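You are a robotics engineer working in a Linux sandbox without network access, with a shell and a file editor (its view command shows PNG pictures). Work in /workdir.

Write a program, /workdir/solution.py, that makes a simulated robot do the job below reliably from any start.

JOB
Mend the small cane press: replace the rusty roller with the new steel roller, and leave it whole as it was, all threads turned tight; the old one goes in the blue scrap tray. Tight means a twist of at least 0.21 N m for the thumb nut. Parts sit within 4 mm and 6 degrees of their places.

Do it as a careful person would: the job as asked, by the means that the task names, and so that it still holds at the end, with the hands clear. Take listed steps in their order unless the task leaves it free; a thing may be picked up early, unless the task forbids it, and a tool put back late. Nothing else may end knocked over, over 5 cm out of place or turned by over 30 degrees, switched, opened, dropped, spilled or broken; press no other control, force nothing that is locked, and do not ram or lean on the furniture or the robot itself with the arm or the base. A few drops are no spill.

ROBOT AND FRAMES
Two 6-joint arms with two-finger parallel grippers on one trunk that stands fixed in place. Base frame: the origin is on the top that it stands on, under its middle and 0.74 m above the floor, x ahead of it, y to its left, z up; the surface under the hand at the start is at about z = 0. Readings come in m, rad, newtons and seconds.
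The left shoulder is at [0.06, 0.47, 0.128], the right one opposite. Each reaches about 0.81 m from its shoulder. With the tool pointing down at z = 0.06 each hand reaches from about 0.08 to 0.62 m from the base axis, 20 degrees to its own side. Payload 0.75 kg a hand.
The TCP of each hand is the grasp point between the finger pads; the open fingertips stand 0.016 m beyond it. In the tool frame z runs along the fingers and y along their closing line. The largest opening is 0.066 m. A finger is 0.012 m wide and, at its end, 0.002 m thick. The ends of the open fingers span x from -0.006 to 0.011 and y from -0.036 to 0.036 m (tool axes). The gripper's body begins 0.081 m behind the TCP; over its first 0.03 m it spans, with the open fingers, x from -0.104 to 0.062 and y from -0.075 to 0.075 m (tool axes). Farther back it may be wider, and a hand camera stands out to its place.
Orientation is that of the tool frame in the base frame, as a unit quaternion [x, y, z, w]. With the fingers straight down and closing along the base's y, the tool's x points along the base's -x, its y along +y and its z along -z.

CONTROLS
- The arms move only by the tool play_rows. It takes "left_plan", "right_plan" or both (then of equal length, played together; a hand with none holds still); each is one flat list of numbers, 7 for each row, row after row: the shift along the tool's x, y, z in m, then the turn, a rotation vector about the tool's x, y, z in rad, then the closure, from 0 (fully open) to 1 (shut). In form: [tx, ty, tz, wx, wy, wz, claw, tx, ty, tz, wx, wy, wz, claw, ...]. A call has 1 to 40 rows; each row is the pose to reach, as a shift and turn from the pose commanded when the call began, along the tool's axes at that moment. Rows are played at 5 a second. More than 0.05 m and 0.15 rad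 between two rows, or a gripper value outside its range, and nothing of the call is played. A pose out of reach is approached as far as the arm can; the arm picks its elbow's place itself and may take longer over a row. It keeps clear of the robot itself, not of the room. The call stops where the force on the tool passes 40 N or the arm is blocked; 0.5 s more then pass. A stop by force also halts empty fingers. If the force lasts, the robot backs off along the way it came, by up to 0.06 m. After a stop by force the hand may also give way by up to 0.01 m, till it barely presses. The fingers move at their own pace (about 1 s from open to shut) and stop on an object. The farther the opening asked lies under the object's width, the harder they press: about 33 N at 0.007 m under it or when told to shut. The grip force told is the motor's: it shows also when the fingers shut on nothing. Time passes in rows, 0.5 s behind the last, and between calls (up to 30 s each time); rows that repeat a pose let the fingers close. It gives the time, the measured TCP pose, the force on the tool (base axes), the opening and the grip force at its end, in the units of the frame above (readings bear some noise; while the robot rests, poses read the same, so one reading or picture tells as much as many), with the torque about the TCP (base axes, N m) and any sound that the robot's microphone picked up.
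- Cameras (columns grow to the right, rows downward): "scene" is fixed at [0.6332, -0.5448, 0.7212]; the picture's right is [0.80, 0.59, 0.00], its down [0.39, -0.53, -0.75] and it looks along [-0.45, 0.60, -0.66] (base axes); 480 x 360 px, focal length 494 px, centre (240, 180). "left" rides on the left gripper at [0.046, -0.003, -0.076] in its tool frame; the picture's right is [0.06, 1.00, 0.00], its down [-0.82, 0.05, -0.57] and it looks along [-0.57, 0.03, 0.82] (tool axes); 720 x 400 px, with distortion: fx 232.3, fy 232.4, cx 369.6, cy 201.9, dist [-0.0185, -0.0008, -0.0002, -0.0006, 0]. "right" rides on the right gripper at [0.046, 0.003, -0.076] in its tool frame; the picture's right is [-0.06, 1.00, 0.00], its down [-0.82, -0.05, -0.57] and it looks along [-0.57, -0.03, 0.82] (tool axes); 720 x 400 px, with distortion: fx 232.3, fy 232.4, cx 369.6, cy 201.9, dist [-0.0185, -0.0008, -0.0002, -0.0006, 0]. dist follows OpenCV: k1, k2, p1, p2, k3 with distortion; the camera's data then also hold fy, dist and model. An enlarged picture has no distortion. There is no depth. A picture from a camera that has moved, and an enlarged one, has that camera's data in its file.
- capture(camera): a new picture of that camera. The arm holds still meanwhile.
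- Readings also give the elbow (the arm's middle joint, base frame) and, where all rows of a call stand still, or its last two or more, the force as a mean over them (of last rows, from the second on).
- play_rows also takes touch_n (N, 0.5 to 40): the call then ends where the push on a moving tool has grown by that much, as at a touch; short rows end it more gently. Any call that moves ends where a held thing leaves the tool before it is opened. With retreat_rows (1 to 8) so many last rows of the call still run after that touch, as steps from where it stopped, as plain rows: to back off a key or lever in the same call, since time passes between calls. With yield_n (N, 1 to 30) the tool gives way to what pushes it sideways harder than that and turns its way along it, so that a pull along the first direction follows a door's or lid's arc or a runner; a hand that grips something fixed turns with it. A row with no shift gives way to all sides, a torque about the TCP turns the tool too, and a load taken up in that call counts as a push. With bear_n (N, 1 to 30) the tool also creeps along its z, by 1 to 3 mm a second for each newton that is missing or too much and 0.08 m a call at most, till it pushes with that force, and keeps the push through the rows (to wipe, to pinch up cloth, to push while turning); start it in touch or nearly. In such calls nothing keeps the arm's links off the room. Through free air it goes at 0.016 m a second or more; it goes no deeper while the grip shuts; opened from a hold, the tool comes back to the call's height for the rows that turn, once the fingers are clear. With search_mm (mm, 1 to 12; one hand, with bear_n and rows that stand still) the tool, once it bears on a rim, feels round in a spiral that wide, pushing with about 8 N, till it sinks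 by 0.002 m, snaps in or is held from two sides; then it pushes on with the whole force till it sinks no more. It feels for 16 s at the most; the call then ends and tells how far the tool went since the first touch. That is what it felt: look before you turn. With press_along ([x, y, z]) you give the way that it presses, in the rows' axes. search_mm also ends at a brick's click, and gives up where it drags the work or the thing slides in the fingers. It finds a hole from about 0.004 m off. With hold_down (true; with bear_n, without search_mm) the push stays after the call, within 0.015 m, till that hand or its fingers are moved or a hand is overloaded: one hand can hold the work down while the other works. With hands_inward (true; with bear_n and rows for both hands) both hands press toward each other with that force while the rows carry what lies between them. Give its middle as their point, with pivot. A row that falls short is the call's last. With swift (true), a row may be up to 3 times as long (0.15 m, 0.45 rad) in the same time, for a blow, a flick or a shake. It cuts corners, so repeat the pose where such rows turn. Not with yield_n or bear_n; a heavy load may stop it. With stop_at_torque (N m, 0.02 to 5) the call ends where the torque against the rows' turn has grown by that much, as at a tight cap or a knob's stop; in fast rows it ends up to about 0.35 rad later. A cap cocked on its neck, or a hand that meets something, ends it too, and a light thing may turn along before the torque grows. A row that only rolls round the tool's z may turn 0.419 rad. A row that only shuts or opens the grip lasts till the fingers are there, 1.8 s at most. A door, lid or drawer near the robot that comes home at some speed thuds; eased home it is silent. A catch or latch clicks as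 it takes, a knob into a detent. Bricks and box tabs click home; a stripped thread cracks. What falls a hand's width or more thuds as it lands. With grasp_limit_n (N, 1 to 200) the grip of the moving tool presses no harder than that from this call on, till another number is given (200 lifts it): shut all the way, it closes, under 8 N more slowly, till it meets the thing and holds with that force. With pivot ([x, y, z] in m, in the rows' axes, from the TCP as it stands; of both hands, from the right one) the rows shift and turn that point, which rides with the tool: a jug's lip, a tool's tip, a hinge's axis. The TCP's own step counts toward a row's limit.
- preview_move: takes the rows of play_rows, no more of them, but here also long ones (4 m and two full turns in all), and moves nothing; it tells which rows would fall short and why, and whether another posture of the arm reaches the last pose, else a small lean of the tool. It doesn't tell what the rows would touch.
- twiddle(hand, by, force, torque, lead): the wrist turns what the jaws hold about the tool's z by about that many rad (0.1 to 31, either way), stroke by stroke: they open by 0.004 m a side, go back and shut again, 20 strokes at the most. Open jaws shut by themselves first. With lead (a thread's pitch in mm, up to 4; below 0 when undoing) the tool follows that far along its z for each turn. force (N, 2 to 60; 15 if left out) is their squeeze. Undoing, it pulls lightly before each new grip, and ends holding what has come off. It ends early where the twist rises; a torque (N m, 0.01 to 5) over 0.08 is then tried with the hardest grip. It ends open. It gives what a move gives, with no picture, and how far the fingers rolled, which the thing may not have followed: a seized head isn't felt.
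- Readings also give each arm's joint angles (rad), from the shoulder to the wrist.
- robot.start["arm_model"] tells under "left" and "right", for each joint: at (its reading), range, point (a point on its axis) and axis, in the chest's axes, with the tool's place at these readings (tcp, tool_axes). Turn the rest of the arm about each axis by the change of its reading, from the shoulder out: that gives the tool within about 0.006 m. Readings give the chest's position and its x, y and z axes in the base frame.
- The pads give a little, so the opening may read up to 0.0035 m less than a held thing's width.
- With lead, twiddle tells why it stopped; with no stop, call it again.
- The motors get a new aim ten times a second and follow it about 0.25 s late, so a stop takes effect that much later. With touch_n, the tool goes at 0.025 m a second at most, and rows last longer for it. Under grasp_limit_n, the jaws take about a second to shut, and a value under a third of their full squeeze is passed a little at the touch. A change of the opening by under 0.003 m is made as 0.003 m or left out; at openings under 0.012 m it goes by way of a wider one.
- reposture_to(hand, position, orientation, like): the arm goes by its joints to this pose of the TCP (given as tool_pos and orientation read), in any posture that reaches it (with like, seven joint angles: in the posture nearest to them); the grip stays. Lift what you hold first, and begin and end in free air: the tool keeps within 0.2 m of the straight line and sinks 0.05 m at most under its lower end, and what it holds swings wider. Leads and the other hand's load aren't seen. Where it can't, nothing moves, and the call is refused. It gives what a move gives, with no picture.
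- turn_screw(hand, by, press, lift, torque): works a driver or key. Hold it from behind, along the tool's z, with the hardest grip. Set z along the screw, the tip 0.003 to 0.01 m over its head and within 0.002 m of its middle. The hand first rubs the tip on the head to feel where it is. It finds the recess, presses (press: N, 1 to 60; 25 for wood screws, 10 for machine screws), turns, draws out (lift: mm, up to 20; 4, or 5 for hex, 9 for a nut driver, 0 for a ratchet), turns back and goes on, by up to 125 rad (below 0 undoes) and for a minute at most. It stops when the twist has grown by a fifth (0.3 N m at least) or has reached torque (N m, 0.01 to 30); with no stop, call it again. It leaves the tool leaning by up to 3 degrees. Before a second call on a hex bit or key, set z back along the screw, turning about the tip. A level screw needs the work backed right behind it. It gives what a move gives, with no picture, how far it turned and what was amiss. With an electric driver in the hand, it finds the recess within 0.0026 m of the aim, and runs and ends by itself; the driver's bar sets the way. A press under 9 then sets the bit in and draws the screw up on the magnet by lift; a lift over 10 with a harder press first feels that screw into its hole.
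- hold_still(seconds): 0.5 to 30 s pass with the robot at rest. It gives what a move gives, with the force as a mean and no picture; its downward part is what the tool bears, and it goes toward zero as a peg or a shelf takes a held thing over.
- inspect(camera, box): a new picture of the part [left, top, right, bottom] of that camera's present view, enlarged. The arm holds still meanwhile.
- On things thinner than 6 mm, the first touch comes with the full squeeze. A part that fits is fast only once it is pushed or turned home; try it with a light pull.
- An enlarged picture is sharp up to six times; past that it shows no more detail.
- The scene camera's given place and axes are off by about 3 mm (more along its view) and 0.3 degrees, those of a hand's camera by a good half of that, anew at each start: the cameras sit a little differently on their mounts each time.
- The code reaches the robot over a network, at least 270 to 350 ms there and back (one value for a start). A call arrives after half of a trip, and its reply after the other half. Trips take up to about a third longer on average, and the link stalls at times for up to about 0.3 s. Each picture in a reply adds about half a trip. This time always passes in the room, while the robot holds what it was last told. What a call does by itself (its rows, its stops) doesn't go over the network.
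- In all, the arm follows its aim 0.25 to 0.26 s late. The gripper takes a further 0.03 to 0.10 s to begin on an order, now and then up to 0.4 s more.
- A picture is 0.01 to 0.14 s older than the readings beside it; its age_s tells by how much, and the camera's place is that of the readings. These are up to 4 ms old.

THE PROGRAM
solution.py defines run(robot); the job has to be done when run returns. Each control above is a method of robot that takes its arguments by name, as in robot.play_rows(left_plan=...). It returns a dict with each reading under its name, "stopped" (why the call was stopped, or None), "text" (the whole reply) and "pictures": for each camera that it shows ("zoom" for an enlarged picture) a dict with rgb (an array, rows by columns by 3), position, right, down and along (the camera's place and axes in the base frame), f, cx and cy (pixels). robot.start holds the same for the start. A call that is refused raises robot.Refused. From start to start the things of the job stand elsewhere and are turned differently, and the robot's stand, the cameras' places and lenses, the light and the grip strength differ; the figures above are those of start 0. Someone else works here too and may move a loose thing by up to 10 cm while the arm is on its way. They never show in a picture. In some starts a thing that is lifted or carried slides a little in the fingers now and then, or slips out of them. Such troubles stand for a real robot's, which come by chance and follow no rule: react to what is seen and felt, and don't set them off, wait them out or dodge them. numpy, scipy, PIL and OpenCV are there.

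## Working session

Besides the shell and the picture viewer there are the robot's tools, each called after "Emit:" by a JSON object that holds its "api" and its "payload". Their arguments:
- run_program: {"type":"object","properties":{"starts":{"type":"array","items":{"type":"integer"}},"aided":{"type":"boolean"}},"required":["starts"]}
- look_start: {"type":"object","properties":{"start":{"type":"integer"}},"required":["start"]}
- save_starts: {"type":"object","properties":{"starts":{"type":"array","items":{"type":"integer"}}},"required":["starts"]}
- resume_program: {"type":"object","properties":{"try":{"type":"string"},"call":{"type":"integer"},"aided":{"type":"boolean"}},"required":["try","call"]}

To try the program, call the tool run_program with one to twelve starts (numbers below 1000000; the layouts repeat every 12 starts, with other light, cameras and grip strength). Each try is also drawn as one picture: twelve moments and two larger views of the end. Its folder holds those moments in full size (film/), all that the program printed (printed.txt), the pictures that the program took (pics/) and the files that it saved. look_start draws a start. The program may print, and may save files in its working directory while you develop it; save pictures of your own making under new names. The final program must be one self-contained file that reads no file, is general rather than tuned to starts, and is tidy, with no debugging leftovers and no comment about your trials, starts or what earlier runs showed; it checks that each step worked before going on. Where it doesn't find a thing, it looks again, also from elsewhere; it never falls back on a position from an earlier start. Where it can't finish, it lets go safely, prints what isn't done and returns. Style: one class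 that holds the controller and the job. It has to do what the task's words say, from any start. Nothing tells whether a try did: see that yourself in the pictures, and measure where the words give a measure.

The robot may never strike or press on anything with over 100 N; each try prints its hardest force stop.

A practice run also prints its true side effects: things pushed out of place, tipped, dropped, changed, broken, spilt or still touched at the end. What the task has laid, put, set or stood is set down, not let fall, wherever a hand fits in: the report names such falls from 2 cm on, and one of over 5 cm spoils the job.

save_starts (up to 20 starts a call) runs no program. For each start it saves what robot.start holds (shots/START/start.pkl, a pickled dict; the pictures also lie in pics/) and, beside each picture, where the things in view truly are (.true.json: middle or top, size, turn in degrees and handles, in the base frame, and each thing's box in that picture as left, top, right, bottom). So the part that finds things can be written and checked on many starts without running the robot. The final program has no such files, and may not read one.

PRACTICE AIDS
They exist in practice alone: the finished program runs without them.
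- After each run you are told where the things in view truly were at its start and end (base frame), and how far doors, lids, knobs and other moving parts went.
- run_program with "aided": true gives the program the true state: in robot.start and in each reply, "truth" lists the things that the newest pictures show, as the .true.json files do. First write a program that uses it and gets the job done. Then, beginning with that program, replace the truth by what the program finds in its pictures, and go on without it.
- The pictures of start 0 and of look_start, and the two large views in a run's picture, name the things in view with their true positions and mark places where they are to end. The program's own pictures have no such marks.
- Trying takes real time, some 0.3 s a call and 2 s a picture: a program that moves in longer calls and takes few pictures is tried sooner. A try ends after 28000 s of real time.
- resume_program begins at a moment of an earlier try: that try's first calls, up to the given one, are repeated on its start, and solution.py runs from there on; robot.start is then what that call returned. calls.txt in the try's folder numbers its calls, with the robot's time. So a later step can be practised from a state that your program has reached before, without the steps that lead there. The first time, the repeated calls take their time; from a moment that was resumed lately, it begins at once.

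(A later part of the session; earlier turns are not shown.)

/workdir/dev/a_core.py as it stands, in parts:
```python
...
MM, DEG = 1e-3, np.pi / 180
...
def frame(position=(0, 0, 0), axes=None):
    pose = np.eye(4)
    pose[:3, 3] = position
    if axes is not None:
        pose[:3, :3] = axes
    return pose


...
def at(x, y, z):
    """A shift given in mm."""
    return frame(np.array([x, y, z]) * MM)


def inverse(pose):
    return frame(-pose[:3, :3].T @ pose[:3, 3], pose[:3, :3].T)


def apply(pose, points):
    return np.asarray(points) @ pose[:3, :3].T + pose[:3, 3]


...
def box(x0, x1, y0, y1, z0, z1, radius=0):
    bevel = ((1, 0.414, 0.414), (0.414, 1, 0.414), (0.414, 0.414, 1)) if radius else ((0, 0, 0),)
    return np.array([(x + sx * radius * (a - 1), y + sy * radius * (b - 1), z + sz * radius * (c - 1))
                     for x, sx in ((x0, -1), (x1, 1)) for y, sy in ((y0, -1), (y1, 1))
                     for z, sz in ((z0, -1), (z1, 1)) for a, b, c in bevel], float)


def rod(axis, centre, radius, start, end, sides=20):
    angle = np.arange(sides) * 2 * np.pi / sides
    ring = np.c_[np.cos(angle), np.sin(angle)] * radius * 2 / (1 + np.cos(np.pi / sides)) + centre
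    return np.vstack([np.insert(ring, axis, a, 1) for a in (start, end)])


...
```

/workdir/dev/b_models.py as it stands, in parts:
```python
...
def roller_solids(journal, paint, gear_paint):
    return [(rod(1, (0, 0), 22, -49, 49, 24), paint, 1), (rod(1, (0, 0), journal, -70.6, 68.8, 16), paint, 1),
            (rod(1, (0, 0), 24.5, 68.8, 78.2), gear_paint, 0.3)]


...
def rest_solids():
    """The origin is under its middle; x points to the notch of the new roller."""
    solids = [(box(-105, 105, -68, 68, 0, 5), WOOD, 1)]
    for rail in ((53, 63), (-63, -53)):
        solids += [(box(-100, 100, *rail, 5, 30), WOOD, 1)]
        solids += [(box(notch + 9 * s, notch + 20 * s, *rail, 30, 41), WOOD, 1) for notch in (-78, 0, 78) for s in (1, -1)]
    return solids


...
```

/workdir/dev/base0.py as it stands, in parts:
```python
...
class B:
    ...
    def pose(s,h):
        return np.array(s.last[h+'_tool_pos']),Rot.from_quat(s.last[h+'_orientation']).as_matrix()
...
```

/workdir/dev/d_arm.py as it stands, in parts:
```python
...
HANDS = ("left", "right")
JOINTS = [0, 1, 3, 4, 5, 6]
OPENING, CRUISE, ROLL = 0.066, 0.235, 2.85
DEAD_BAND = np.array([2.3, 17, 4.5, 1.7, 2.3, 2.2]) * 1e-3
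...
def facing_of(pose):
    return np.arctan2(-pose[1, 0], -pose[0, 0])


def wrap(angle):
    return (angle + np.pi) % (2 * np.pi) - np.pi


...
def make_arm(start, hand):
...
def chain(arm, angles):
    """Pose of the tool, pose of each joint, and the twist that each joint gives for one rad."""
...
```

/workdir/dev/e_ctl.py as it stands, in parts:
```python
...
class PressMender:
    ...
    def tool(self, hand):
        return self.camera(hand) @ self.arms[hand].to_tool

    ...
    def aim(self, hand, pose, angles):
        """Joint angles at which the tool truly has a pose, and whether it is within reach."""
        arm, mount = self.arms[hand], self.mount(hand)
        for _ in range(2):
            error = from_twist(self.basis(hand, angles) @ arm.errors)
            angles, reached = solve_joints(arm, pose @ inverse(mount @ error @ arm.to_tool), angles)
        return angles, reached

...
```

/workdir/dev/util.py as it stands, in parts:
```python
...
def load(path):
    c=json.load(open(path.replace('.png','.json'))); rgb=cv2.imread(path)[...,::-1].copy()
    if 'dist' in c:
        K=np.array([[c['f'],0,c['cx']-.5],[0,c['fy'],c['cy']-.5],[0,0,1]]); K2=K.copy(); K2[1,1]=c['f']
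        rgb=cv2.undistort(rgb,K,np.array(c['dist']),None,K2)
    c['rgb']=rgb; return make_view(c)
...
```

```bash
cd /workdir/dev; cat e_ctl.py
```

```text
# ---------------------------------------------------------------- the controller and the job

class Setback(Exception):
    """A step has not worked out this time."""


class PressMender:
    def __init__(self, robot):
        self.robot, self.start, self.reading = robot, robot.start, robot.start
        self.arms = {hand: make_arm(robot.start, hand) for hand in HANDS}
        self.things, self.palm, self.parking, self.bare = catalogue(), shape(palm_solids()), {}, None
        self.tints = {camera: make_view(picture).table for camera, picture in robot.start["pictures"].items()}
        self.scene_camera = camera_pose(robot.start["pictures"]["scene"])
        for hand, arm in self.arms.items():
            arm.mounts.append(to_twist(inverse(self.read_tool(hand)) @ camera_pose(robot.start["pictures"][hand])))
            arm.to_tool = inverse(self.mount(hand))

    # ------------------------------------------------------------ readings and where the hands truly are

    def call(self, control, **arguments):
        try:
            self.reading = {**self.reading, **getattr(self.robot, control)(**arguments)}
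        except self.robot.Refused as refusal:
            raise Setback(f"{control} was refused: {refusal}") from refusal
        return self.reading

    def read_tool(self, hand):
        return frame(self.reading[hand + "_tool_pos"], Rotation.from_quat(self.reading[hand + "_orientation"]).as_matrix())

    def gap(self, hand):
        return self.reading[hand + "_finger_gap"]

    def mount(self, hand):
        return from_twist(np.mean(self.arms[hand].mounts, 0))

    def read_camera(self, hand):
        """A picture taken since the last move tells the pose more finely than the joints do."""
        arm = self.arms[hand]
        return self.read_tool(hand) @ self.mount(hand) if arm.seen is None else arm.seen

    def joints(self, hand):
        angles = np.array(self.reading[hand + "_joint angles"])[JOINTS]
        return solve_joints(self.arms[hand], self.read_camera(hand) @ inverse(self.mount(hand)), angles)[0]

    def basis(self, hand, angles):
        load = sum(thing.weight for thing in self.things.values() if thing.base == hand)
        return error_basis(self.arms[hand], angles, self.mount(hand), load)

    def camera(self, hand):
        return self.read_camera(hand) @ from_twist(self.basis(hand, self.joints(hand)) @ self.arms[hand].errors)

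    def camera_doubt(self, hand):
        basis = self.basis(hand, self.joints(hand))
        return basis @ self.arms[hand].doubt @ basis.T + spread(np.eye(4), 0.4, 0.1)

    def tool(self, hand):
        return self.camera(hand) @ self.arms[hand].to_tool

    def wrist(self, hand):
        """How far the last joint has rolled about the tool's z."""
        arm = self.arms[hand]
        return self.joints(hand)[-1] * np.sign(arm.axes[-1] @ arm.tool[:3, 2])

    def bearing(self, hand, pose):
        """The way from the shoulder to a place, which is where the hand faces there with its wrist unrolled."""
        return np.arctan2(*(pose[:3, 3] - self.arms[hand].points[0])[1::-1])

    def aim(self, hand, pose, angles):
        """Joint angles at which the tool truly has a pose, and whether it is within reach."""
        arm, mount = self.arms[hand], self.mount(hand)
        for _ in range(2):
            error = from_twist(self.basis(hand, angles) @ arm.errors)
            angles, reached = solve_joints(arm, pose @ inverse(mount @ error @ arm.to_tool), angles)
        return angles, reached

    def reaches(self, hand, pose):
        arm, bearing = self.arms[hand], self.bearing(hand, pose)
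        waist, wrist = bearing * arm.axes[0, 2], wrap(bearing - facing_of(pose)) * np.sign(arm.axes[-1] @ arm.tool[:3, 2])
        return self.aim(hand, pose, np.r_[waist, arm.at[1:5], wrist])[1]

    # ------------------------------------------------------------ where the things are

    def place(self, name):
        """Pose of a thing or of a hand's tool; None for a thing that is not found."""
        if name == "table" or name in HANDS:
            return self.tool(name) if name in HANDS else np.eye(4)
        thing = self.things[name]
        base = self.place(thing.base)
        return None if base is None or thing.pose is None else base @ thing.pose

    def note(self, name, base, place):
        self.things[name].base, self.things[name].pose = base, inverse(self.place(base)) @ place

    def riders(self, base):
        return [name for name, thing in self.things.items() if thing.base == base]

    def body(self, name):
        """A thing's shape together with all that sits in it."""
        solids = [solid for rider in self.riders(name) for solid in moved(self.things[rider].solids, self.things[rider].pose)]
        return shape(self.things[name].solids + solids) if solids else self.things[name].shape

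    def surroundings(self, *left_out):
        """Shapes and poses of all known things but some and what sits in these."""
        known = [(thing.shape, self.place(name)) for name, thing in self.things.items()
                 if name not in left_out and thing.base not in left_out]
        return [(body, place) for body, place in known if place is not None]

    # ------------------------------------------------------------ moving

    def send(self, hand, commands, touching=False, **options):
        """Plays joint angles as rows, and keeps account of how far the command then leads each joint."""
        arm, start = self.arms[hand], self.joints(hand)
        origin = inverse(chain(arm, start + arm.slack)[0])
        rows = [[*to_twist(origin @ chain(arm, angles)[0]), arm.claw] for angles in commands]
        reply = self.call("play_rows", **{hand + "_plan": np.ravel(rows).tolist()}, **options)
        arm.seen = None
        ended = self.joints(hand)
        arm.slack = commands[-1] - ended
        if reply["stopped"] or "out of reach" in reply["text"]:
            arm.slack = np.zeros(6)
        elif not touching:
            trust = np.interp(np.abs(ended - start), (0.002, 0.004, 0.05), (0, 0.4, 1))
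            usual = np.sign(commands[-1] - commands[-min(len(commands), 6)] + (ended - start) * 0.01) * DEAD_BAND
            arm.slack += trust * (usual - arm.slack)
        return reply

    def play(self, hand, poses, hold=1, **options):
        """Takes the tool through true poses, leading each joint by its dead band the way that it goes."""
        arm, commands = self.arms[hand], []
        angles = turning = self.joints(hand)
        slack = np.clip(arm.slack, -DEAD_BAND - 0.004, DEAD_BAND + 0.004)
        for pose in poses:
            angles, reached = self.aim(hand, pose, angles)
            if not reached:
                raise Setback(f"the {hand} hand cannot reach {pose[:3, 3].round(3)}")
            going = np.abs(angles - turning) > 0.0012
            slack = np.where(going, np.sign(angles - turning) * DEAD_BAND, slack)
            turning = np.where(going, angles, turning)
            commands.append(angles + slack)
        reply = self.send(hand, commands + commands[-1:] * hold, **options)
        trace_play(self, hand, poses, angles, reply)
        return reply

    def move(self, hand, pose, pace=0.03, hold=1, **options):
        """A straight move of pace metres a row at most."""
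        while True:
            start = self.tool(hand)
            twist = to_twist(inverse(start) @ pose)
            count = int(np.ceil(max(np.linalg.norm(twist[:3]) / pace, np.linalg.norm(twist[3:]) / min(4 * pace, 0.11), 1)))
            shares = np.arange(1, min(count, 40 - hold) + 1) / count
            reply = self.play(hand, [between(start, pose, share) for share in shares], hold, **options)
            if reply["stopped"]:
                raise Setback(f"the {hand} hand was stopped: {reply['stopped']}")
            if shares[-1] == 1:
                return

    def rise(self, hand, height=CRUISE):
        tool = self.tool(hand)
        if tool[2, 3] < height - 0.012:
            self.move(hand, at_height(tool, height), 0.015)

    def travel(self, hand, pose):
        """Goes over everything to a high pose, turning the way that keeps the wrist within its range."""
        self.rise(hand)
        start = self.tool(hand)
        facing = self.bearing(hand, start) - self.wrist(hand)
        by = self.bearing(hand, pose) - wrap(self.bearing(hand, pose) - facing_of(pose)) - facing
        if abs(by) > 2.8:
            self.move(hand, hand_pose((start[:3, 3] + pose[:3, 3]) / 2, facing + by / 2))
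        self.move(hand, pose)

    def settle(self, hand, pose, within=0.001, tries=5):
        """Corrects the tool's pose in free air till the friction of the joints leaves it close; height counts least."""
        for _ in range(tries):
            miss = to_twist(inverse(pose) @ self.tool(hand))
            if np.linalg.norm(miss * (1, 1, 0.25, 0.03, 0.03, 0.06)) < within:
                break
            self.move(hand, pose, 0.01, hold=2)

    def lower(self, hand, pose, beyond=0.0, step=0.007):
        """Lets the tool down to a pose, or beyond, in steps that press but lightly; returns how high above it ended."""
        height = self.tool(hand)[2, 3] - pose[2, 3]
        while height > 0.0015 - beyond:
            self.move(hand, shift(z=max(height - step, -beyond - 0.001)) @ pose, 0.004, touching=True)
            before, height = height, self.tool(hand)[2, 3] - pose[2, 3]
            if before - height < 0.0012:
                break
        return height

    def relax(self, hand):
        """Takes the push off the arm where it stands."""
        self.send(hand, [self.joints(hand)] * 2, touching=True)

    def set_fingers(self, hand, opening, **options):
        arm = self.arms[hand]
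        arm.claw = float(np.clip(1 - opening / OPENING, 0, 1))
        self.send(hand, [self.joints(hand) + arm.slack] * 2, touching=True, **options)

    def roll_to(self, hand, angle, opening, pace=0.41, **options):
        """Sets the fingers, then rolls the wrist alone, as far as one call goes."""
        arm, start, by = self.arms[hand], self.joints(hand), angle - self.wrist(hand)
        arm.claw = float(np.clip(1 - opening / OPENING, 0, 1))
        rows = [[0, 0, 0, 0, 0, rolled, arm.claw] for rolled in np.linspace(0, by, int(abs(by) / pace) + 2)[:40]]
        reply = self.call("play_rows", **{hand + "_plan": np.ravel(rows).tolist()}, **options)
        arm.seen = None
        arm.slack = np.zeros(6) if reply["stopped"] else np.r_[(arm.slack + start - self.joints(hand))[:5], 0]
        trace_roll(self, hand, angle - by, reply)
        return reply

    # ------------------------------------------------------------ looking

    def look(self, camera, points=None):
        """An enlarged picture that holds the given points, or else all of the view; its pose is where the camera truly is."""
        whole = self.start["pictures"][camera]
        size = np.array(whole["rgb"].shape[1::-1])
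        pixels = np.array([(0, 0), size])
        if points is not None:
            pose = self.camera(camera) if camera in HANDS else self.scene_camera
            lens = Record(f=whole["f"], centre=np.array([whole["cx"], whole["cy"]]))
            pixels = np.clip(project(lens, apply(inverse(pose), points)), 0, size)
        half = size / 2 * np.clip(((np.ptp(pixels, axis=0) + 24) / size).max(), 1 / 6, 0.96)
        middle = np.clip((pixels.min(0) + pixels.max(0)) / 2, half, size - half)
        window = np.r_[middle - half, middle + half].round().astype(int).tolist()
        view = make_view(self.call("inspect", camera=camera, box=window)["pictures"]["zoom"], self.tints[camera])
        view.camera = camera
        if camera in HANDS:
            arm = self.arms[camera]
            if arm.seen is None:
                arm.mounts.append(to_twist(inverse(self.read_tool(camera)) @ view.pose))
            arm.seen = view.pose
            view.pose, view.doubt = self.camera(camera), self.camera_doubt(camera)
        else:
            view.pose, view.doubt = self.scene_camera @ inverse(camera_pose(whole)) @ view.pose, spread(np.eye(4), 2.5, 0.2)
        return view

    def look_at(self, camera, name, margin=0.0):
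        corners = apply(self.place(name), self.body(name).corners)
        return self.look(camera, np.vstack([corners + (x, y, 0) for x in (-margin, margin) for y in (-margin, margin)]))

    def hiding(self, view, *left_out):
        """What may stand before other things in a picture, as shapes with their poses in the camera's frame."""
        scene = self.surroundings(*left_out) + [(shape(finger_solids(self.gap(hand))), self.tool(hand)) for hand in HANDS]
        scene += [(self.palm, self.tool(hand)) for hand in HANDS if hand != view.camera]
        return [(body, inverse(view.pose) @ pose) for body, pose in scene]

    def sight(self, view, name, guesses, millimetres, degrees):
        """The best fit of a thing to a picture near some guesses, which are unsure by so much along the table's axes."""
        to_camera, body, others, fits = inverse(view.pose), self.body(name), self.hiding(view, name), []
        for guess in guesses:
            doubt = carry(to_camera, spread(frame(guess[:3, 3]), millimetres, degrees)) + view.doubt
            found = locate(view, body, to_camera @ guess, doubt, others, 2500 if len(guesses) == 1 else 1200)
            if found:
                found.place, found.paint = view.pose @ found.pose, painted(view, body, found.pose, self.things[name].paint, others)
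                fits.append(found)
        best = max(fits, key=lambda found: found.fit * (1 + found.paint), default=None)
        trace_sight(self, view, name, best, guesses)
        return best if best and best.fit > 0.3 and best.paint > 0.2 and best.length > 100 else None

    def scan(self, view, name, low, high):
        """Seeks a thing anywhere between two corners of the table."""
        thing, body = self.things[name], self.body(name)
        size = np.ptp(body.corners, axis=0).max()
        turns = np.arange(0, 2 * np.pi / thing.symmetry - 0.01, (12 if size > 0.05 else 30) * DEG)
        stances = [turn("z", angle) @ lie for lie in thing.lies for angle in turns]
        guesses = sweep(view, body, stances, low, high, self.hiding(view, name), min(0.011, size / 6))
        return self.sight(view, name, guesses, (8, 8, 1), (0.2, 0.2, 6))

    def find_fingers(self, hand):
        """Measures where the camera sits on the hand."""
        arm, body = self.arms[hand], shape(finger_solids(self.gap(hand)))
        view = self.look(hand, apply(self.tool(hand), np.array([(x, y, z) for x, z in ((12, 20), (-12, -10)) for y in (-42, 42)]) * MM))
        found = locate(view, body, arm.to_tool, spread(np.eye(4), 1.7, 0.17))
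        snap("fingers", view, found)
        if found is None or found.fit < 0.5:
            return False
        trace("fingers", hand, twist_text(to_twist(inverse(arm.to_tool) @ found.pose)), found.fit)
        arm.to_tool = found.pose
        return True

    def check_press(self, hand):
        """Learns the arm's faults from where the press appears to the hand's camera."""
        arm, view = self.arms[hand], self.look_at(hand, "press")
        guess = inverse(view.pose) @ self.place("press")
        found = locate(view, self.body("press"), guess, 2 * view.doubt + spread(np.eye(4), 0.7, 0.2), self.hiding(view, "press"))
        snap("press", view, found)
        if found is None or found.fit < 0.5 or found.length < 300:
            trace("press not found", found and (found.fit, found.length))
            return False
        basis, surprise = self.basis(hand, self.joints(hand)), to_twist(guess @ inverse(found.pose))
        noise = found.covariance / 6 + spread(np.eye(4), 0.15, 0.04)
        gain = arm.doubt @ basis.T @ np.linalg.inv(basis @ arm.doubt @ basis.T + noise)
        arm.errors, arm.doubt = arm.errors + gain @ surprise, arm.doubt - gain @ basis @ arm.doubt
        trace("press", hand, "fit %.2f len %d" % (found.fit, found.length), "surprise at tool", twist_text(adjoint(inverse(arm.to_tool)) @ surprise))
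        return True
```

```bash
cd /workdir/dev; cat f_job.py x_exp.py z_debug.py off.py
```

```text
    # ------------------------------------------------------------ finding things

    def survey(self):
        for hand in HANDS:
            self.travel(hand, home(hand))
            self.find_fingers(hand)
        whole = self.look("scene")
        for name in ("press", "tray", "rest"):
            found = self.scan(whole, name, (0, -0.42), (0.42, 0.42))
            if not found:
                raise Setback(f"the {name} is not found")
            self.note(name, "table", level(found.place, np.eye(4), 0))
            found = self.sight(self.look_at("scene", name, 0.01), name, [self.place(name)], (4, 4, 0.3), (0.1, 0.1, 2)) or found
            self.note(name, "table", level(found.place, np.eye(4), 0))
            if name == "press":
                correction = self.place(name) @ inverse(found.place)
                self.scene_camera, whole.pose = correction @ self.scene_camera, correction @ whole.pose
        bare, inside = on_table(whole, whole.bare, TABLE)
        bare = cv2.morphologyEx(np.uint8((bare > 0.5) & inside), cv2.MORPH_CLOSE, np.ones((3, 3), np.uint8))
        self.bare = cv2.distanceTransform(np.pad(bare, 1), cv2.DIST_L2, 5)[1:-1, 1:-1] * CELL
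        cv2.imwrite("bare.png", cv2.resize(np.uint8(np.clip(self.bare * 3000, 0, 255)), None, fx=4, fy=4))

    def calibrate(self, hand):
        side, press = 1 if hand == "left" else -1, self.place("press")
        for (x, y, z), facing in (((0, 90, 255), 90), ((60, 80, 230), 130), ((-20, 80, 230), 50), ((0, 130, 225), 90)):
            self.travel(hand, hand_pose((press @ at(x, y * side, z))[:3, 3], -side * facing * DEG))
            self.check_press(hand)

    def spot(self, hand, name):
        """Brings a thing's place, or that of its base, up to date as the hand's camera sees it."""
        thing = self.things[name]
        if "press" in (name, thing.base):
            return self.check_press(hand)
        if thing.base != "table":
            return self.spot(hand, thing.base)
        found = self.sight(self.look_at(hand, name, 0.015), name, [self.place(name)], (6, 6, 1.5), (0.3, 0.3, 9 if thing.symmetry > 2 else 4))
        if not found:
            raise Setback(f"the {name} is not where it was")
        self.note(name, "table", level(found.place, thing.lies[0]))
        return True

    def check_hold(self, hand, name):
        """Measures how a thing sits in the fingers."""
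        thing, view = self.things[name], self.look_at(hand, name, 0.008)
        to_tool = self.arms[hand].to_tool
        found = locate(view, thing.shape, to_tool @ thing.pose, spread(to_tool, (2.5, 0.7, 2.5), (1.5, 3, 9 if thing.symmetry > 2 else 1.5)), self.hiding(view, name))
        snap("held " + name, view, found)
        if found and found.fit > 0.45:
            trace("held", name, "fit %.2f len %d" % (found.fit, found.length), "change", twist_text(to_twist(inverse(to_tool) @ found.pose @ inverse(thing.pose))),
                  "now", twist_text(to_twist(inverse(to_tool) @ found.pose @ hand_pose(thing.grip[:3, 3], facing_of(inverse(thing.pose))))), "at", rel(self, view.pose @ found.pose), truth(self, name))
            thing.pose = inverse(to_tool) @ found.pose
        else:
            trace("held", name, "not found", found and found.fit)

    # ------------------------------------------------------------ handling

    def room(self, pose, opening, *left_out):
        """How near the hand comes to other things on its way down to a pose."""
        points = apply(pose, hand_points(opening))
        points = np.vstack([points + (0, 0, height) for height in (0, 0.03, 0.06)])
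        return min(clearance(body, place, points) for body, place in self.surroundings(*left_out))

    def easiest(self, hand, poses, name):
        """The index of that pose of the tool which is within reach, has room and rolls the wrist least."""
        thing = self.things[name]
        merits = [-abs(wrap(self.bearing(hand, pose) - facing_of(pose))) - 100 * (not self.reaches(hand, pose))
                  + 300 * min(self.room(pose, thing.width + 0.02, name) if np.hypot(*(pose - self.place("press"))[:2, 3]) > 0.08 else 0, 0.01)
                  for pose in poses]
        return int(np.argmax(merits))

    def grips(self, name, place=None):
        thing, place = self.things[name], self.place(name) if place is None else place
        count = max(thing.symmetry, 2)
        return [hand_pose((place @ thing.grip)[:3, 3], heading(place) + np.pi / 2 + k * 2 * np.pi / count) for k in range(count)]

    def hover(self, hand, pose, aside=0.0):
        """Goes high above a pose and a little behind it, where the camera sees it well; aside, it sees past a load."""
        above = at_height(hand_pose(pose[:3, 3], facing_of(pose)), CRUISE)
        middle = self.place("press")[0, 3] + 0.01
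        self.travel(hand, min((above @ shift(0.04, side * aside) for side in (1, -1)), key=lambda pose: abs(pose[0, 3] - middle)))

    def free_place(self, hand, name, wished):
        """The bare place nearest to a wished one where a part and the hand that sets it there have room."""
        thing, spots = self.things[name], TABLE[::2, ::2].reshape(-1, 3)
        taken = self.surroundings(name) + [(self.things[other].shape, place) for other, place in self.parking.items() if other != name]
        for spot in spots[np.argsort(np.linalg.norm(spots - wished[:3, 3], axis=1))]:
            for yaw in (0, np.pi / 2):
                place = frame(spot) @ turn("z", heading(wished) + yaw) @ thing.lies[0]
                points = apply(place, thing.shape.corners)
                cells = np.clip(np.round((points - TABLE[0, 0])[:, :2] / CELL).astype(int), 0, np.array(self.bare.shape) - 1)
                if self.bare[tuple(cells.T)].min() < 0.018 or self.bare[tuple(cells.mean(0).astype(int))] < 0.045:
                    continue
                if min(clearance(body, pose, points) for body, pose in taken) > 0.018 and any(
                        self.reaches(hand, grip) and self.reaches(hand, at_height(grip, CRUISE) @ shift(x=0.04))
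                        and self.room(grip, thing.width + 0.02, name) > 0.01 for grip in self.grips(name, place)):
                    return place
        raise Setback(f"there is no room on the table for the {name}")

    def reach_for(self, hand, name):
        """Puts the open fingers around a part."""
        thing = self.things[name]
        self.set_fingers(hand, min(thing.width + 0.02, OPENING))
        choice = self.easiest(hand, self.grips(name), name)
        self.hover(hand, self.grips(name)[choice])
        self.spot(hand, name)
        grip = self.grips(name)[choice]
        if thing.base == "press":
            self.move(hand, at_height(grip, max(grip[2, 3] + 0.045, 0.2)))
        self.move(hand, shift(z=0.045) @ grip, 0.02)
        self.spot(hand, name)
        grip = self.grips(name)[choice]
        self.settle(hand, shift(z=0.036) @ grip, 0.002)
        self.move(hand, grip, 0.006)
        self.settle(hand, grip, 0.0015)

    def grasp(self, hand, name):
        self.set_fingers(hand, 0)
        if abs(self.gap(hand) - self.things[name].width + 0.0005) > 0.003:
            raise Setback(f"the fingers did not close on the {name}")
        self.note(name, hand, self.place(name))
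        self.things[name].pose[1, 3] = 0

    def pick(self, hand, name):
        self.reach_for(hand, name)
        self.grasp(hand, name)
        tool = self.tool(hand)
        self.move(hand, shift(z=0.03) @ tool, 0.006)
        self.move(hand, at_height(tool, min(CRUISE, tool[2, 3] + 0.12)), 0.01)
        self.check_hold(hand, name)

    def bring(self, hand, name, base, pose, entry):
        """Holds a part just above a pose on a base, and gives the pose of the tool that sets it there."""
        thing = self.things[name]
        goals = lambda: [self.place(base) @ pose @ turn("z", k * 2 * np.pi / thing.symmetry) @ inverse(thing.pose) for k in range(thing.symmetry)]
        choice = self.easiest(hand, goals(), name)
        self.hover(hand, goals()[choice], 0.09 * (base != "table" and thing.weight > 0.5))
        if base != "table":
            self.spot(hand, base)
        self.move(hand, at_height(goals()[choice], CRUISE))
        self.move(hand, shift(z=entry + 0.012) @ goals()[choice], 0.02)
        if base != "table":
            self.spot(hand, base)
        self.check_hold(hand, name)
        return goals()[choice]

    def let_go(self, hand, name, base):
        self.relax(hand)
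        place = self.place(name)
        self.set_fingers(hand, min(self.things[name].width + 0.016, OPENING))
        self.note(name, base, place)

    def set_down(self, hand, name, base, pose, entry=0.0, within=0.003):
        goal = self.bring(hand, name, base, pose, entry)
        self.settle(hand, shift(z=entry + 0.006) @ goal, within)
        self.look("scene", apply(self.place(name), self.things[name].shape.corners)); trace(truth(self, name), rel(self, self.place(name)))
        height = self.lower(hand, goal, 0.004)
        trace("ended", height / MM)
        self.look("scene", apply(self.place(name), self.things[name].shape.corners)); trace(truth(self, name), rel(self, self.place(name)))
        if height > 0.004:
            raise Setback(f"the {name} does not go down")
        self.let_go(hand, name, base)
        self.things[name].pose = pose
        self.move(hand, at_height(self.tool(hand), min(CRUISE, self.tool(hand)[2, 3] + 0.12)), 0.012)
        self.spot(hand, name)

    def unscrew(self, hand, name):
        self.set_fingers(hand, 0.046)
        seat = self.place(name) @ self.things[name].grip
        self.travel(hand, hand_pose(seat[:3, 3] + (0, 0, 0.04), self.bearing(hand, seat)))
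        self.check_press(hand)
        self.roll_to(hand, ROLL, 0.046)
        self.check_press(hand)
        grip = hand_pose(seat[:3, 3], facing_of(self.tool(hand)))
        self.settle(hand, shift(z=0.02) @ grip, 0.002)
        self.move(hand, grip, 0.008)
        for _ in range(12):
            self.settle(hand, grip, 0.0018)
            self.roll_to(hand, -ROLL, 0)
            before = self.tool(hand)
            self.move(hand, shift(z=0.007) @ before, touching=True)
            if (self.tool(hand) - before)[2, 3] > 0.0035:
                break
            self.move(hand, before, touching=True)
            self.roll_to(hand, ROLL, 0.046)
            grip = shift(z=0.0011) @ grip
        self.note(name, hand, self.tool(hand) @ turn("x", np.pi) @ inverse(self.things[name].grip))
        self.move(hand, shift(z=0.035) @ self.tool(hand), 0.008)
        self.check_hold(hand, name)
        self.roll_to(hand, 0, 0)


def run(robot):
    m = PressMender(robot)
    m.survey(); checkpoint(m, "survey")
    T = m.things
    for hand, name, x, y in (("right", "bridge", 115, 0), ("right", "front nut", 105, -130), ("left", "back nut", 105, 130)):
        m.parking[name] = m.free_place(hand, name, m.place("press") @ at(x, y, 0)); trace(name, rel(m, m.parking[name]))
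    for hand, name, y in (("left", "back nut", 130), ("right", "front nut", -130)):
        m.calibrate(hand)
        m.unscrew(hand, name)
        m.set_down(hand, name, "table", m.parking[name])
        if hand == "left": m.travel(hand, home(hand))
        checkpoint(m, name)
    m.pick("right", "bridge"); m.set_down("right", "bridge", "table", m.parking["bridge"]); checkpoint(m, "bridge")
    for x, y, z, f in ((0, -30, 200, 90), (60, -40, 200, 120), (-40, 0, 200, 30)):
        p = m.place("rest") @ at(x, y, z)
        try: m.travel("right", hand_pose(p[:3, 3], heading(p) + f * DEG)); m.spot("right", "rest")
        except Setback as e: trace(e)
    m.pick("right", "top roller"); checkpoint(m, "top held")
    m.set_down("right", "top roller", "rest", at(0, 0, 38), 0.012, 0.002); checkpoint(m, "top")
    m.travel("right", home("right"))
    m.pick("left", "rusty roller"); checkpoint(m, "rusty held")
    k = m.easiest("left", [m.place("tray") @ turn("z", a) @ at(0, -3, 28) @ inverse(T["rusty roller"].pose) for a in (0, np.pi)], "rusty roller")
    m.set_down("left", "rusty roller", "tray", turn("z", k * np.pi) @ at(0, -3, 4) @ T["rusty roller"].lies[0], 0.035); m.travel("left", home("left")); checkpoint(m, "rusty")
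    for name in ("new roller", "top roller", "bridge"):
        m.pick("right", name); checkpoint(m, name + " held")
        m.set_down("right", name, "press", T[name].seat, T[name].entry, 0.001); checkpoint(m, name + " in")


import pickle, os, time
np.set_printoptions(precision=2, suppress=True, linewidth=200)
_n = [0, 0]
_log = open("trace.txt", "w")
TRUE = {"new roller": "new steel roller", "top roller": "dark top roller", "rusty roller": "rusty roller", "bridge": "press bridge", "front nut": "thumb nut",
        "back nut": "thumb nut", "rest": "roller rest", "tray": "blue scrap tray"}
def trace(*a):
    print(f"[{_n[1]}]", *a, file=_log, flush=True)
def twist_text(x):
    return f"{(x[:3]*1000).round(1)} {np.degrees(x[3:]).round(1)}"
def rel(m, pose):
    P = m.place("press")
    return ((pose[:3, 3] - (0 if P is None else P[:3, 3])) / MM).round(1)
def trace_play(m, hand, poses, angles, reply):
    trace("play", hand, len(poses), "to", rel(m, poses[-1]), "miss", twist_text(to_twist(inverse(poses[-1]) @ m.tool(hand))), "q", ((m.joints(hand) - angles) * 1e3).round(),
          "F", reply[hand + "_wrist_force"], "gap %.1f" % (m.gap(hand) / MM))
def trace_roll(m, hand, start, reply):
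    trace("roll", hand, "%.2f -> %.2f" % (start, m.wrist(hand)), "gap %.1f" % (m.gap(hand) / MM), reply[hand + "_finger_force"], "at", rel(m, m.tool(hand)),
          reply[hand + "_wrist_force"], reply[hand + "_wrist_torque"])
def trace_sight(m, view, name, best, guesses):
    snap(name, view, best)
    if best is None: return trace("sight", view.camera, name, "none")
    trace("sight", view.camera, name, "fit %.2f paint %.2f len %d" % (best.fit, best.paint, best.length), "at", best.place[:3, 3] / MM, "yaw %.1f" % (heading(best.place) / DEG),
          "off", twist_text(to_twist(inverse(guesses[0]) @ best.place)) if len(guesses) == 1 else "", truth(m, name))
def snap(name, view, *found):
    im = np.asarray(view.rgb)[..., ::-1].copy()
    for f, col in zip(found, ((255, 0, 255), (0, 255, 255), (255, 255, 0))):
        if f is not None:
            for u in f.edges.pixels: cv2.circle(im, tuple(np.round(u * 16).astype(int)), 12, col, -1, cv2.LINE_AA, 4)
            name += "_%02d" % (f.fit * 100)
    _n[0] += 1
    cv2.imwrite(f"s{_n[1]:03d}_{_n[0]:03d}_{name.replace(' ', '')}.jpg", im)
_call = PressMender.call
_seen = set()
def _counted(self, control, **k):
    _n[1] += 1
    r = _call(self, control, **k)
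    extra = [l for l in r["text"].split("\n") if not l.startswith(("left_", "right_", "chest", "time_s", "left joints allow", "right joints allow")) and "it has an f" not in l and l.strip()]
    if extra or r["stopped"]: trace("   *", control, "t=%.0f" % r["time_s"], extra, r["stopped"] or "")
    if control == "inspect" and os.path.exists("/workdir/dev/KEEP"): checkpoint(self, None)
    return r
PressMender.call = _counted
def truth(self, name):
    out = [t for t in self.reading.get("truth", []) if t["name"] == TRUE.get(name, name)]
    return [(t["centre"], t["yaw"], t["tilt"]) for t in out]
def checkpoint(m, name=""):
    d = {k: v for k, v in m.__dict__.items() if k not in ("robot", "start", "palm")}
    d["reading"] = {k: v for k, v in d["reading"].items() if k != "pictures"}
    d["things"] = {n: (t.base, t.pose) for n, t in m.things.items()}
    d["start"] = {k: v for k, v in m.start.items() if k != "pictures"}
    d["start"]["pictures"] = {c: {k: (np.broadcast_to(np.uint8(0), v.shape).shape if k == "rgb" else v) for k, v in p.items()} for c, p in m.start["pictures"].items()}
    pickle.dump((d, _n[1]), open(f"{'st' if name is None else 'ck'}{_n[1]:03d}.pkl", "wb"))
    if name is not None: trace("checkpoint", name, "t=%.0f" % m.reading["time_s"], "cpu %.0f" % time.process_time())
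def restore(robot, run, n, kind="ck"):
    m = PressMender.__new__(PressMender)
    d, _n[1] = pickle.load(open(f"/workdir/runs/{run}/{kind}{n:03d}.pkl", "rb"))
    things = catalogue()
    for name, (base, pose) in d["things"].items(): things[name].base, things[name].pose = base, pose
    for p in d["start"]["pictures"].values(): p["rgb"] = np.zeros(p["rgb"], np.uint8)
    m.__dict__.update(d); m.robot, m.things, m.palm = robot, things, shape(palm_solids())
    return m
"""offline: state + picture of call n of a run"""
import sys, os, json, glob
sys.path.insert(0,'/workdir/dev')
from mont import mont
os.makedirs('/tmp/off',exist_ok=True); os.chdir('/tmp/off')
src=''.join(open('/workdir/dev/'+f).read() for f in ['a_core.py','b_models.py','c_vision.py','d_arm.py','e_ctl.py']+sorted(os.path.basename(p) for p in glob.glob('/workdir/dev/f_*.py'))+['z_debug.py'])
exec(compile(src,'sol','exec'))
def trace(*a): print(*a)
def calls(run): return sorted(int(os.path.basename(p)[2:-4]) for p in glob.glob(f'/workdir/runs/{run}/st*.pkl'))
def state(run,n):
    m=restore(None,run,n,'st'); k=calls(run).index(n)
    p=sorted(glob.glob(f'/workdir/runs/{run}/pics/*_zoom.png'),key=lambda s:int(os.path.basename(s).split('_')[0]))[k]
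    c=json.load(open(p.replace('.png','.json'))); c['rgb']=cv2.imread(p)[...,::-1].copy()
    pos=np.array(c['position']); cams={h:m.read_tool(h)[:3,3] for h in HANDS}; cams['scene']=np.array(m.start['pictures']['scene']['position'])
    camera=min(cams,key=lambda h:np.linalg.norm(cams[h]-pos))
    v=make_view(c,m.tints[camera]); v.camera=camera
    if camera in HANDS:
        m.arms[camera].seen=v.pose; v.pose,v.doubt=m.camera(camera),m.camera_doubt(camera)
    else: v.pose,v.doubt=m.scene_camera@inverse(camera_pose(m.start['pictures']['scene']))@v.pose,spread(np.eye(4),2.5,.2)
    return m,v
def draw(v,outs,k=1,cols=((255,0,255),(0,255,255),(255,255,0),(255,0,0),(255,255,255)),gain=1):
    im=cv2.resize(np.clip(np.asarray(v.rgb)*float(gain),0,255).astype(np.uint8),None,fx=k,fy=k,interpolation=cv2.INTER_CUBIC)[...,::-1].copy()
    for j,o in enumerate(outs):
        if o is None: continue
        for u in o.pixels: cv2.circle(im,tuple(np.round(((u+.5)*k-.5)*16).astype(int)),int(10*k**.5),cols[j%len(cols)],-1,cv2.LINE_AA,4)
    return im
def ortho(v,pose,size,scale,gain=1):
    g=np.dstack(np.meshgrid(np.arange(-size,size,1/scale),np.arange(-size,size,1/scale),0.))*MM
    im,_=on_table(v,np.asarray(v.rgb),apply(pose,g)); return np.clip(im*float(gain),0,255).astype(np.uint8)[...,::-1].copy()
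```

```bash
cd /workdir/dev; cat > /tmp/r.py <<'E'
from off import *
import pickle
s=pickle.load(open('/workdir/shots/0/start.pkl','rb'))
m=PressMender.__new__(PressMender)
for h in HANDS:
    a=make_arm(s,h); print(a.at, a.limits.T); print(apply(inverse(a.tool),a.points)*1000); print(a.points*1000); print(a.axes)
    for e in (0.3,0.4,0.5,0.6,0.65,0.7,0.86,1.0):
        q=a.at.copy(); q[2]=e
        t,j,_=chain(a,q); print(e, np.linalg.norm(j[4][:3,3]-j[1][:3,3]))
E
cp /tmp/r.py t20.py; python3 t20.py; cat t12.py
```

```text
[1.04 0.28 0.86 0.   2.01 1.04] [[-3.05 -1.82  0.03 -3.05 -1.83 -3.05]
 [ 3.05  1.22  3.11  3.05  2.2   3.05]]
[[ 205.88  352.74  249.35]
 [ 206.13  353.22  201.35]
 [ 136.69  234.46  -71.83]
 [  45.52   78.13 -157.08]
 [  -0.06    0.02 -199.81]
 [  -0.01    0.06  -95.01]]
[[ 60.19 470.09  80.1 ]
 [ 60.19 470.09 128.1 ]
 [130.87 348.47 399.7 ]
 [222.24 191.16 482.9 ]
 [267.92 112.55 524.6 ]
 [267.32 113.65 419.8 ]]
[[ 0.    0.   -1.  ]
 [ 0.86  0.5   0.  ]
 [ 0.86  0.5   0.  ]
 [-0.46  0.79 -0.42]
 [ 0.86  0.5  -0.  ]
 [ 0.01 -0.01  1.  ]]
0.3 0.60511463459981
0.4 0.6027808456616911
0.5 0.5989405589387655
0.6 0.5936033758706588
0.65 0.5903774728809315
0.7 0.5867826405378253
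0.86 0.5728276151696146
1.0 0.5576079388755176
[1.05 0.29 0.85 0.   2.01 1.04] [[-3.05 -1.82  0.03 -3.05 -1.83 -3.05]
 [ 3.05  1.22  3.11  3.05  2.2   3.05]]
[[ 206.21 -354.31  249.18]
 [ 206.49 -354.78  201.19]
 [ 136.24 -234.17  -71.02]
 [  45.35  -78.06 -156.78]
 [  -0.14    0.04 -199.71]
 [  -0.05   -0.03  -95.01]]
[[  60.01 -469.91   80.1 ]
 [  60.01 -469.91  128.1 ]
 [ 131.63 -346.53  398.7 ]
 [ 222.76 -189.44  482.4 ]
 [ 268.38 -110.85  524.3 ]
 [ 267.68 -111.95  419.6 ]]
[[ 0.    0.    1.  ]
 [-0.86  0.5   0.  ]
 [-0.86  0.5   0.  ]
 [ 0.46  0.79  0.42]
 [-0.87  0.5   0.  ]
 [-0.01 -0.01 -1.  ]]
0.3 0.6051059311201807
0.4 0.6027672356798828
0.5 0.5989220809464577
0.6 0.5935800806174503
0.65 0.5903517918353733
0.7 0.5867545909422267
0.86 0.5727921195297071
1.0 0.5575661235706983
from util import *
def truths(i):
    T={}
    for c in ('scene','left','right'):
        t=json.load(open(f'/workdir/shots/{i}/pics/000_{c}.true.json'))
        for x in (t if isinstance(t,list) else t['things']):
            if 'centre' in x: T[x['name']]=shift(*x['centre'][:2])@turn('z',np.radians(x['yaw']-90))
    return T
if __name__=='__main__':
  C=catalogue()
  press=shape(press_solids()+[s for n in ('rusty roller','top roller','bridge','front nut','back nut') for s in moved(C[n].solids,C[n].seat)])
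  rest=shape(rest_solids()+moved(C['new roller'].solids,at(78,0,36))); tray=shape(tray_solids()); ims=[]
  for i in range(12):
    v=load(f'/workdir/shots/{i}/pics/000_scene.png'); T=truths(i); oth=[]; outs=[]; print(v.table)
    for name,body,n,full,paint in (('press bridge',press,24,360,GREEN),('blue scrap tray',tray,15,180,BLUE),('roller rest',rest,30,360,WOOD)):
        t0=time.time()
        c=sweep(v,body,[turn('z',a*DEG*full/n) for a in range(n)],(0,-.4),(.42,.4),oth,.012 if body is not rest else .01); t1=time.time()
        R=[]
        for p in c:
            cov=carry(inverse(v.pose),spread(p,(8,8,1),(.2,.2,6)))+spread(np.eye(4),3,.3)
            f=locate(v,body,inverse(v.pose)@p,cov,oth,1200)
            if f: R.append(f); f.paint=painted(v,body,f.pose,paint,oth)
        b=max(R,key=lambda f:f.fit*(1+f.paint)); outs.append(b.edges)
        print(i,name,np.array([f.fit for f in R]),np.array([f.paint for f in R]),show(delta(v.pose@b.pose,T[name])) if name in T else '')
        oth=oth+[(body,b.pose)]
    pal=np.array([(0,200,0),(60,60,60),(255,0,0),(0,0,200),(0,140,255),(255,255,255)],np.float32)
    ims.append(np.clip(v.cues@pal+v.bare[...,None]*np.array((60,110,110)),0,255).astype(np.uint8))
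  mont(ims,'/tmp/m.png',4,480)
```

```bash
cd /workdir/dev; python3 - <<'E'
import re
s=open('b_models.py').read()
s=s.replace('''    return [(rod(1, (0, 0), 22, -49, 49, 24), paint, 1), (rod(1, (0, 0), journal, -70.6, 68.8, 16), paint, 1),
            (rod(1, (0, 0), 24.5, 68.8, 78.2), gear_paint, 0.3)]''','''    return [(rod(1, (0, 0), 22, -50, 50, 24), paint, 1), (rod(1, (0, 0), journal, -70.2, 68.3, 16), paint, 1),
            (rod(1, (0, 0), 24.2, 68.3, 78.3), gear_paint, 0.3)]''')
s=s.replace("box(-105, 105, -68, 68, 0, 5)","box(-105, 105, -70.3, 66.3, 0, 5.4)").replace("((53, 63), (-63, -53))","((53.3, 63), (-63, -53.3))")
s=s.replace("*rail, 5, 30)","*rail, 5.4, 29.8)").replace("*rail, 30, 41)","*rail, 29.8, 40.8)")
open('b_models.py','w').write(s)
s=open('e_ctl.py').read()
s=s.replace('''    def reaches(self, hand, pose):
        arm, bearing = self.arms[hand], self.bearing(hand, pose)
        waist, wrist = bearing * arm.axes[0, 2], wrap(bearing - facing_of(pose)) * np.sign(arm.axes[-1] @ arm.tool[:3, 2])
        return self.aim(hand, pose, np.r_[waist, arm.at[1:5], wrist])[1]
''','''    def eased(self, hand, pose):
        """The pose, with the hand leaning toward the shoulder as far as the arm needs for keeping its elbow bent."""
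        arm, bearing = self.arms[hand], self.bearing(hand, pose)
        wrist, axis = apply(inverse(arm.tool), arm.points[4]), np.array([np.sin(bearing), -np.cos(bearing), 0])
        for lean in np.arange(0, 30, 0.25) * DEG:
            leaning = frame(pose[:3, 3], Rotation.from_rotvec(axis * lean).as_matrix() @ pose[:3, :3])
            if np.linalg.norm(apply(leaning, wrist) - arm.points[1]) < STRETCH:
                break
        return leaning

    def reaches(self, hand, pose):
        arm, bearing = self.arms[hand], self.bearing(hand, pose)
        waist, wrist = bearing * arm.axes[0, 2], wrap(bearing - facing_of(pose)) * np.sign(arm.axes[-1] @ arm.tool[:3, 2])
        return np.allclose(self.eased(hand, pose), pose) and self.aim(hand, pose, np.r_[waist, arm.at[1:5], wrist])[1]
''')
s=s.replace("angles, reached = self.aim(hand, pose, angles)\n            if not reached:","angles, reached = self.aim(hand, self.eased(hand, pose), angles)\n            if not reached:")
open('e_ctl.py','w').write(s)
s=open('d_arm.py').read()
s=s.replace("OPENING, CRUISE, ROLL = 0.066, 0.235, 2.85","OPENING, CRUISE, STRETCH, ROLL = 0.066, 0.235, 0.593, 2.85")
open('d_arm.py','w').write(s)
E
grep -n "trace.txt" z_debug.py; tail -30 ../runs/012_start3/trace.txt | cut -c1-260; ls ../runs/012_start3 | grep -v "^s[0-9]\|^st"; cat ../runs/012_start3/*.json | head -50
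```

```text
6:_log = open("trace.txt", "w")
[148] play right 9 to [115.7   6.   58.8] miss [-2.2 -1.  -1.3] [-0.  -0.2  0.1] q [ -1.   4. -12.   2.   4.  -0.] F [0.8, 2.0, 2.2] gap 15.4
[149] held bridge fit 0.85 len 714 change [-0.6 -0.   8.3] [-0.2  1.3  0. ] now [ 0.2 -0.1  9.8] [-0.5  1.4  0. ] at [116.5   7.8  29.5] [([0.286, -0.043, 0.029], 90.0, 1)]
[150] play right 1 to [115.7   5.2  61.1] miss [0.4 0.5 2.5] [-0.3  0.3  0.1] q [-0.  6. -1.  2.  2.  1.] F [5.3, 12.7, -4.0] gap 15.4
[151] [([0.284, -0.046, 0.028], 90.0, 0)] [115.3   4.8  28.8]
[152] play right 2 to [115.7   5.2  51.5] miss [-0.2  0.3 -4.8] [-0.  -0.1  0.1] q [ 0. -7. -5.  1. 11.  2.] F [1.6, 4.5, 11.3] gap 15.4
[153] play right 2 to [115.7   5.2  50.1] miss [-0.2  0.2 -6.2] [ 0.1 -0.2  0.1] q [  0. -10.  -5.   1.  12.   2.] F [1.9, 4.2, 14.5] gap 15.4
[153] ended 1.2384050166176912
[154] [([0.285, -0.045, 0.026], 90.0, 0)] [115.7   5.5  26.5]
[157] play right 10 to [115.3   5.1 176.4] miss [ 0.2  0.9 -0. ] [ 0.1 -0.4  0. ] q [  1.  -7.  12.   1. -11.   1.] F [-0.1, -0.3, -6.4] gap 31.5
[158] sight right bridge fit 0.88 paint 1.00 len 964 at [288.94 -40.28  26.5 ] yaw 0.0 off [-1.1 -0.3  1.2] [-0.  -0.1 -0.1] [([0.285, -0.045, 0.026], 90.0, 0)]
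[158] checkpoint bridge t=336 cpu 25
[159] play right 4 to [114.4   5.  235. ] miss [ 0.1  0.2 -3.5] [ 0.2 -0.3 -0.1] q [ 1. -4. -6. -1.  4. -2.] F [-7.9, -13.9, -8.2] gap 31.5
[160] play right 11 to [ -42.7 -252.   200. ] miss [-1.9 -1.5 -3.6] [ 0.6 -1.  -0.2] q [ 1. -7. -7. -5. -6. -2.] F [3.2, 7.3, 3.0] gap 31.5
[161] sight right rest fit 0.50 paint 0.95 len 2134 at [ 132.33 -272.      1.39] yaw -3.2 off [-0.6 -4.7  1.4] [-0.2 -0.   0.2] [([0.127, -0.276, 0.021], 87.0, 0)]
[162] play right 3 to [ -41.6 -251.2  235. ] miss [1.3 1.3 4.6] [-0.2  0.7 -0.1] q [ 6.  2. 14. -1. -4.  4.] F [-0.7, -5.9, -6.5] gap 31.5
[163] play right 5 to [  15.8 -270.   201.4] miss [-1.1  1.3 -1.5] [-0.2 -0.3  0.2] q [ 2. -2. -4.  6.  7.  5.] F [-0.7, 0.5, 5.0] gap 31.5
[164] sight right rest fit 0.46 paint 0.95 len 1864 at [ 132.2  -271.97    4.52] yaw -3.3 off [-0.1  0.   3.1] [-0.1  0.  -0.1] [([0.127, -0.276, 0.021], 87.0, 0)]
[165] play right 3 to [  14.2 -269.7  235. ] miss [ 0.3 -0.6  0.8] [-0.4  0.  -0.1] q [-5.  6. -1.  2.  2. -7.] F [-3.8, -4.2, -6.4] gap 31.5
[166] play right 15 to [ -81.9 -224.3  204.5] miss [-0.8 -0.6 -1. ] [ 0.4 -0.4 -0.1] q [ 4.  1. -4. -9.  5.  2.] F [0.9, -1.0, 3.6] gap 31.5
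[167] sight right rest fit 0.60 paint 0.91 len 1387 at [ 131.58 -269.43    0.28] yaw -3.3 off [-0.8  2.5 -4.2] [-0.   0.1  0. ] [([0.127, -0.276, 0.021], 87.0, 0)]
[169] play right 2 to [ -80.7 -224.2  235. ] miss [0.7 0.5 2.4] [ 0.1  0.1 -0.1] q [ 3.  1.  7.  1. -6.  2.] F [1.4, -4.9, -5.7] gap 63.3
[170] play right 11 to [  0.1 -37.  235. ] miss [-0.5  0.1  1.4] [-0.2  0.3  0.3] q [-0.  6. -3.  2.  4.  5.] F [-3.2, -9.7, -6.3] gap 63.3
[171] press right fit 0.76 len 2136 surprise at tool [0.4 0.1 0.4] [-0.  -0.2  0. ]
[172] play right 2 to [ -0.   3. 200.] miss [ 0.8  1.4 -0.3] [-0.1  0.6 -0.3] q [ 3.  4. -7. -2. 14. -2.] F [-2.6, -11.6, -4.3] gap 63.3
[173] play right 2 to [ -0.   3. 169.] miss [-0.8 -0.7 -1.3] [ 0.  -0.3 -0.1] q [-1. -0. -4.  0. -0. -2.] F [0.2, 2.5, 4.5] gap 63.3
[174] press right fit 0.65 len 2097 surprise at tool [0.  0.3 0.4] [ 0.1 -0.  -0. ]
[175] play right 1 to [ -0.   3. 160.] miss [ 0.4 -0.9 -0.3] [ 0.1 -0.3 -0. ] q [-2. -4.  5.  0. -5. -3.] F [-0.1, 1.0, 4.5] gap 63.3
[176] play right 7 to [ -0.   3. 124.] miss [-0.8 -0.7 -2.3] [-0.  -0.   0.2] q [ -1.   1. -10.   0.   8.   3.] F [0.9, 1.8, 4.4] gap 63.3
[178]    * play_rows t=375 ['stopped in row 6 (right hand): the held thing left the tool; the commanded pose is now the measured one'] stopped in row 6 (right hand): the held thing left the tool; the commanded pose is now the measured one
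[178] play right 5 to [  0.4   3.5 155. ] miss [1.3 0.8 2. ] [-0.2 -0.  -0.1] q [-0. -3. 12.  3. -8. -2.] F [-1.8, -3.5, -2.2] gap 0.0
bare.png
calls.txt
ck008.pkl
ck073.pkl
ck132.pkl
ck158.pkl
film
film.png
pics
printed.txt
solution.py
trace.txtcat: '../runs/012_start3/*.json': No such file or directory
```

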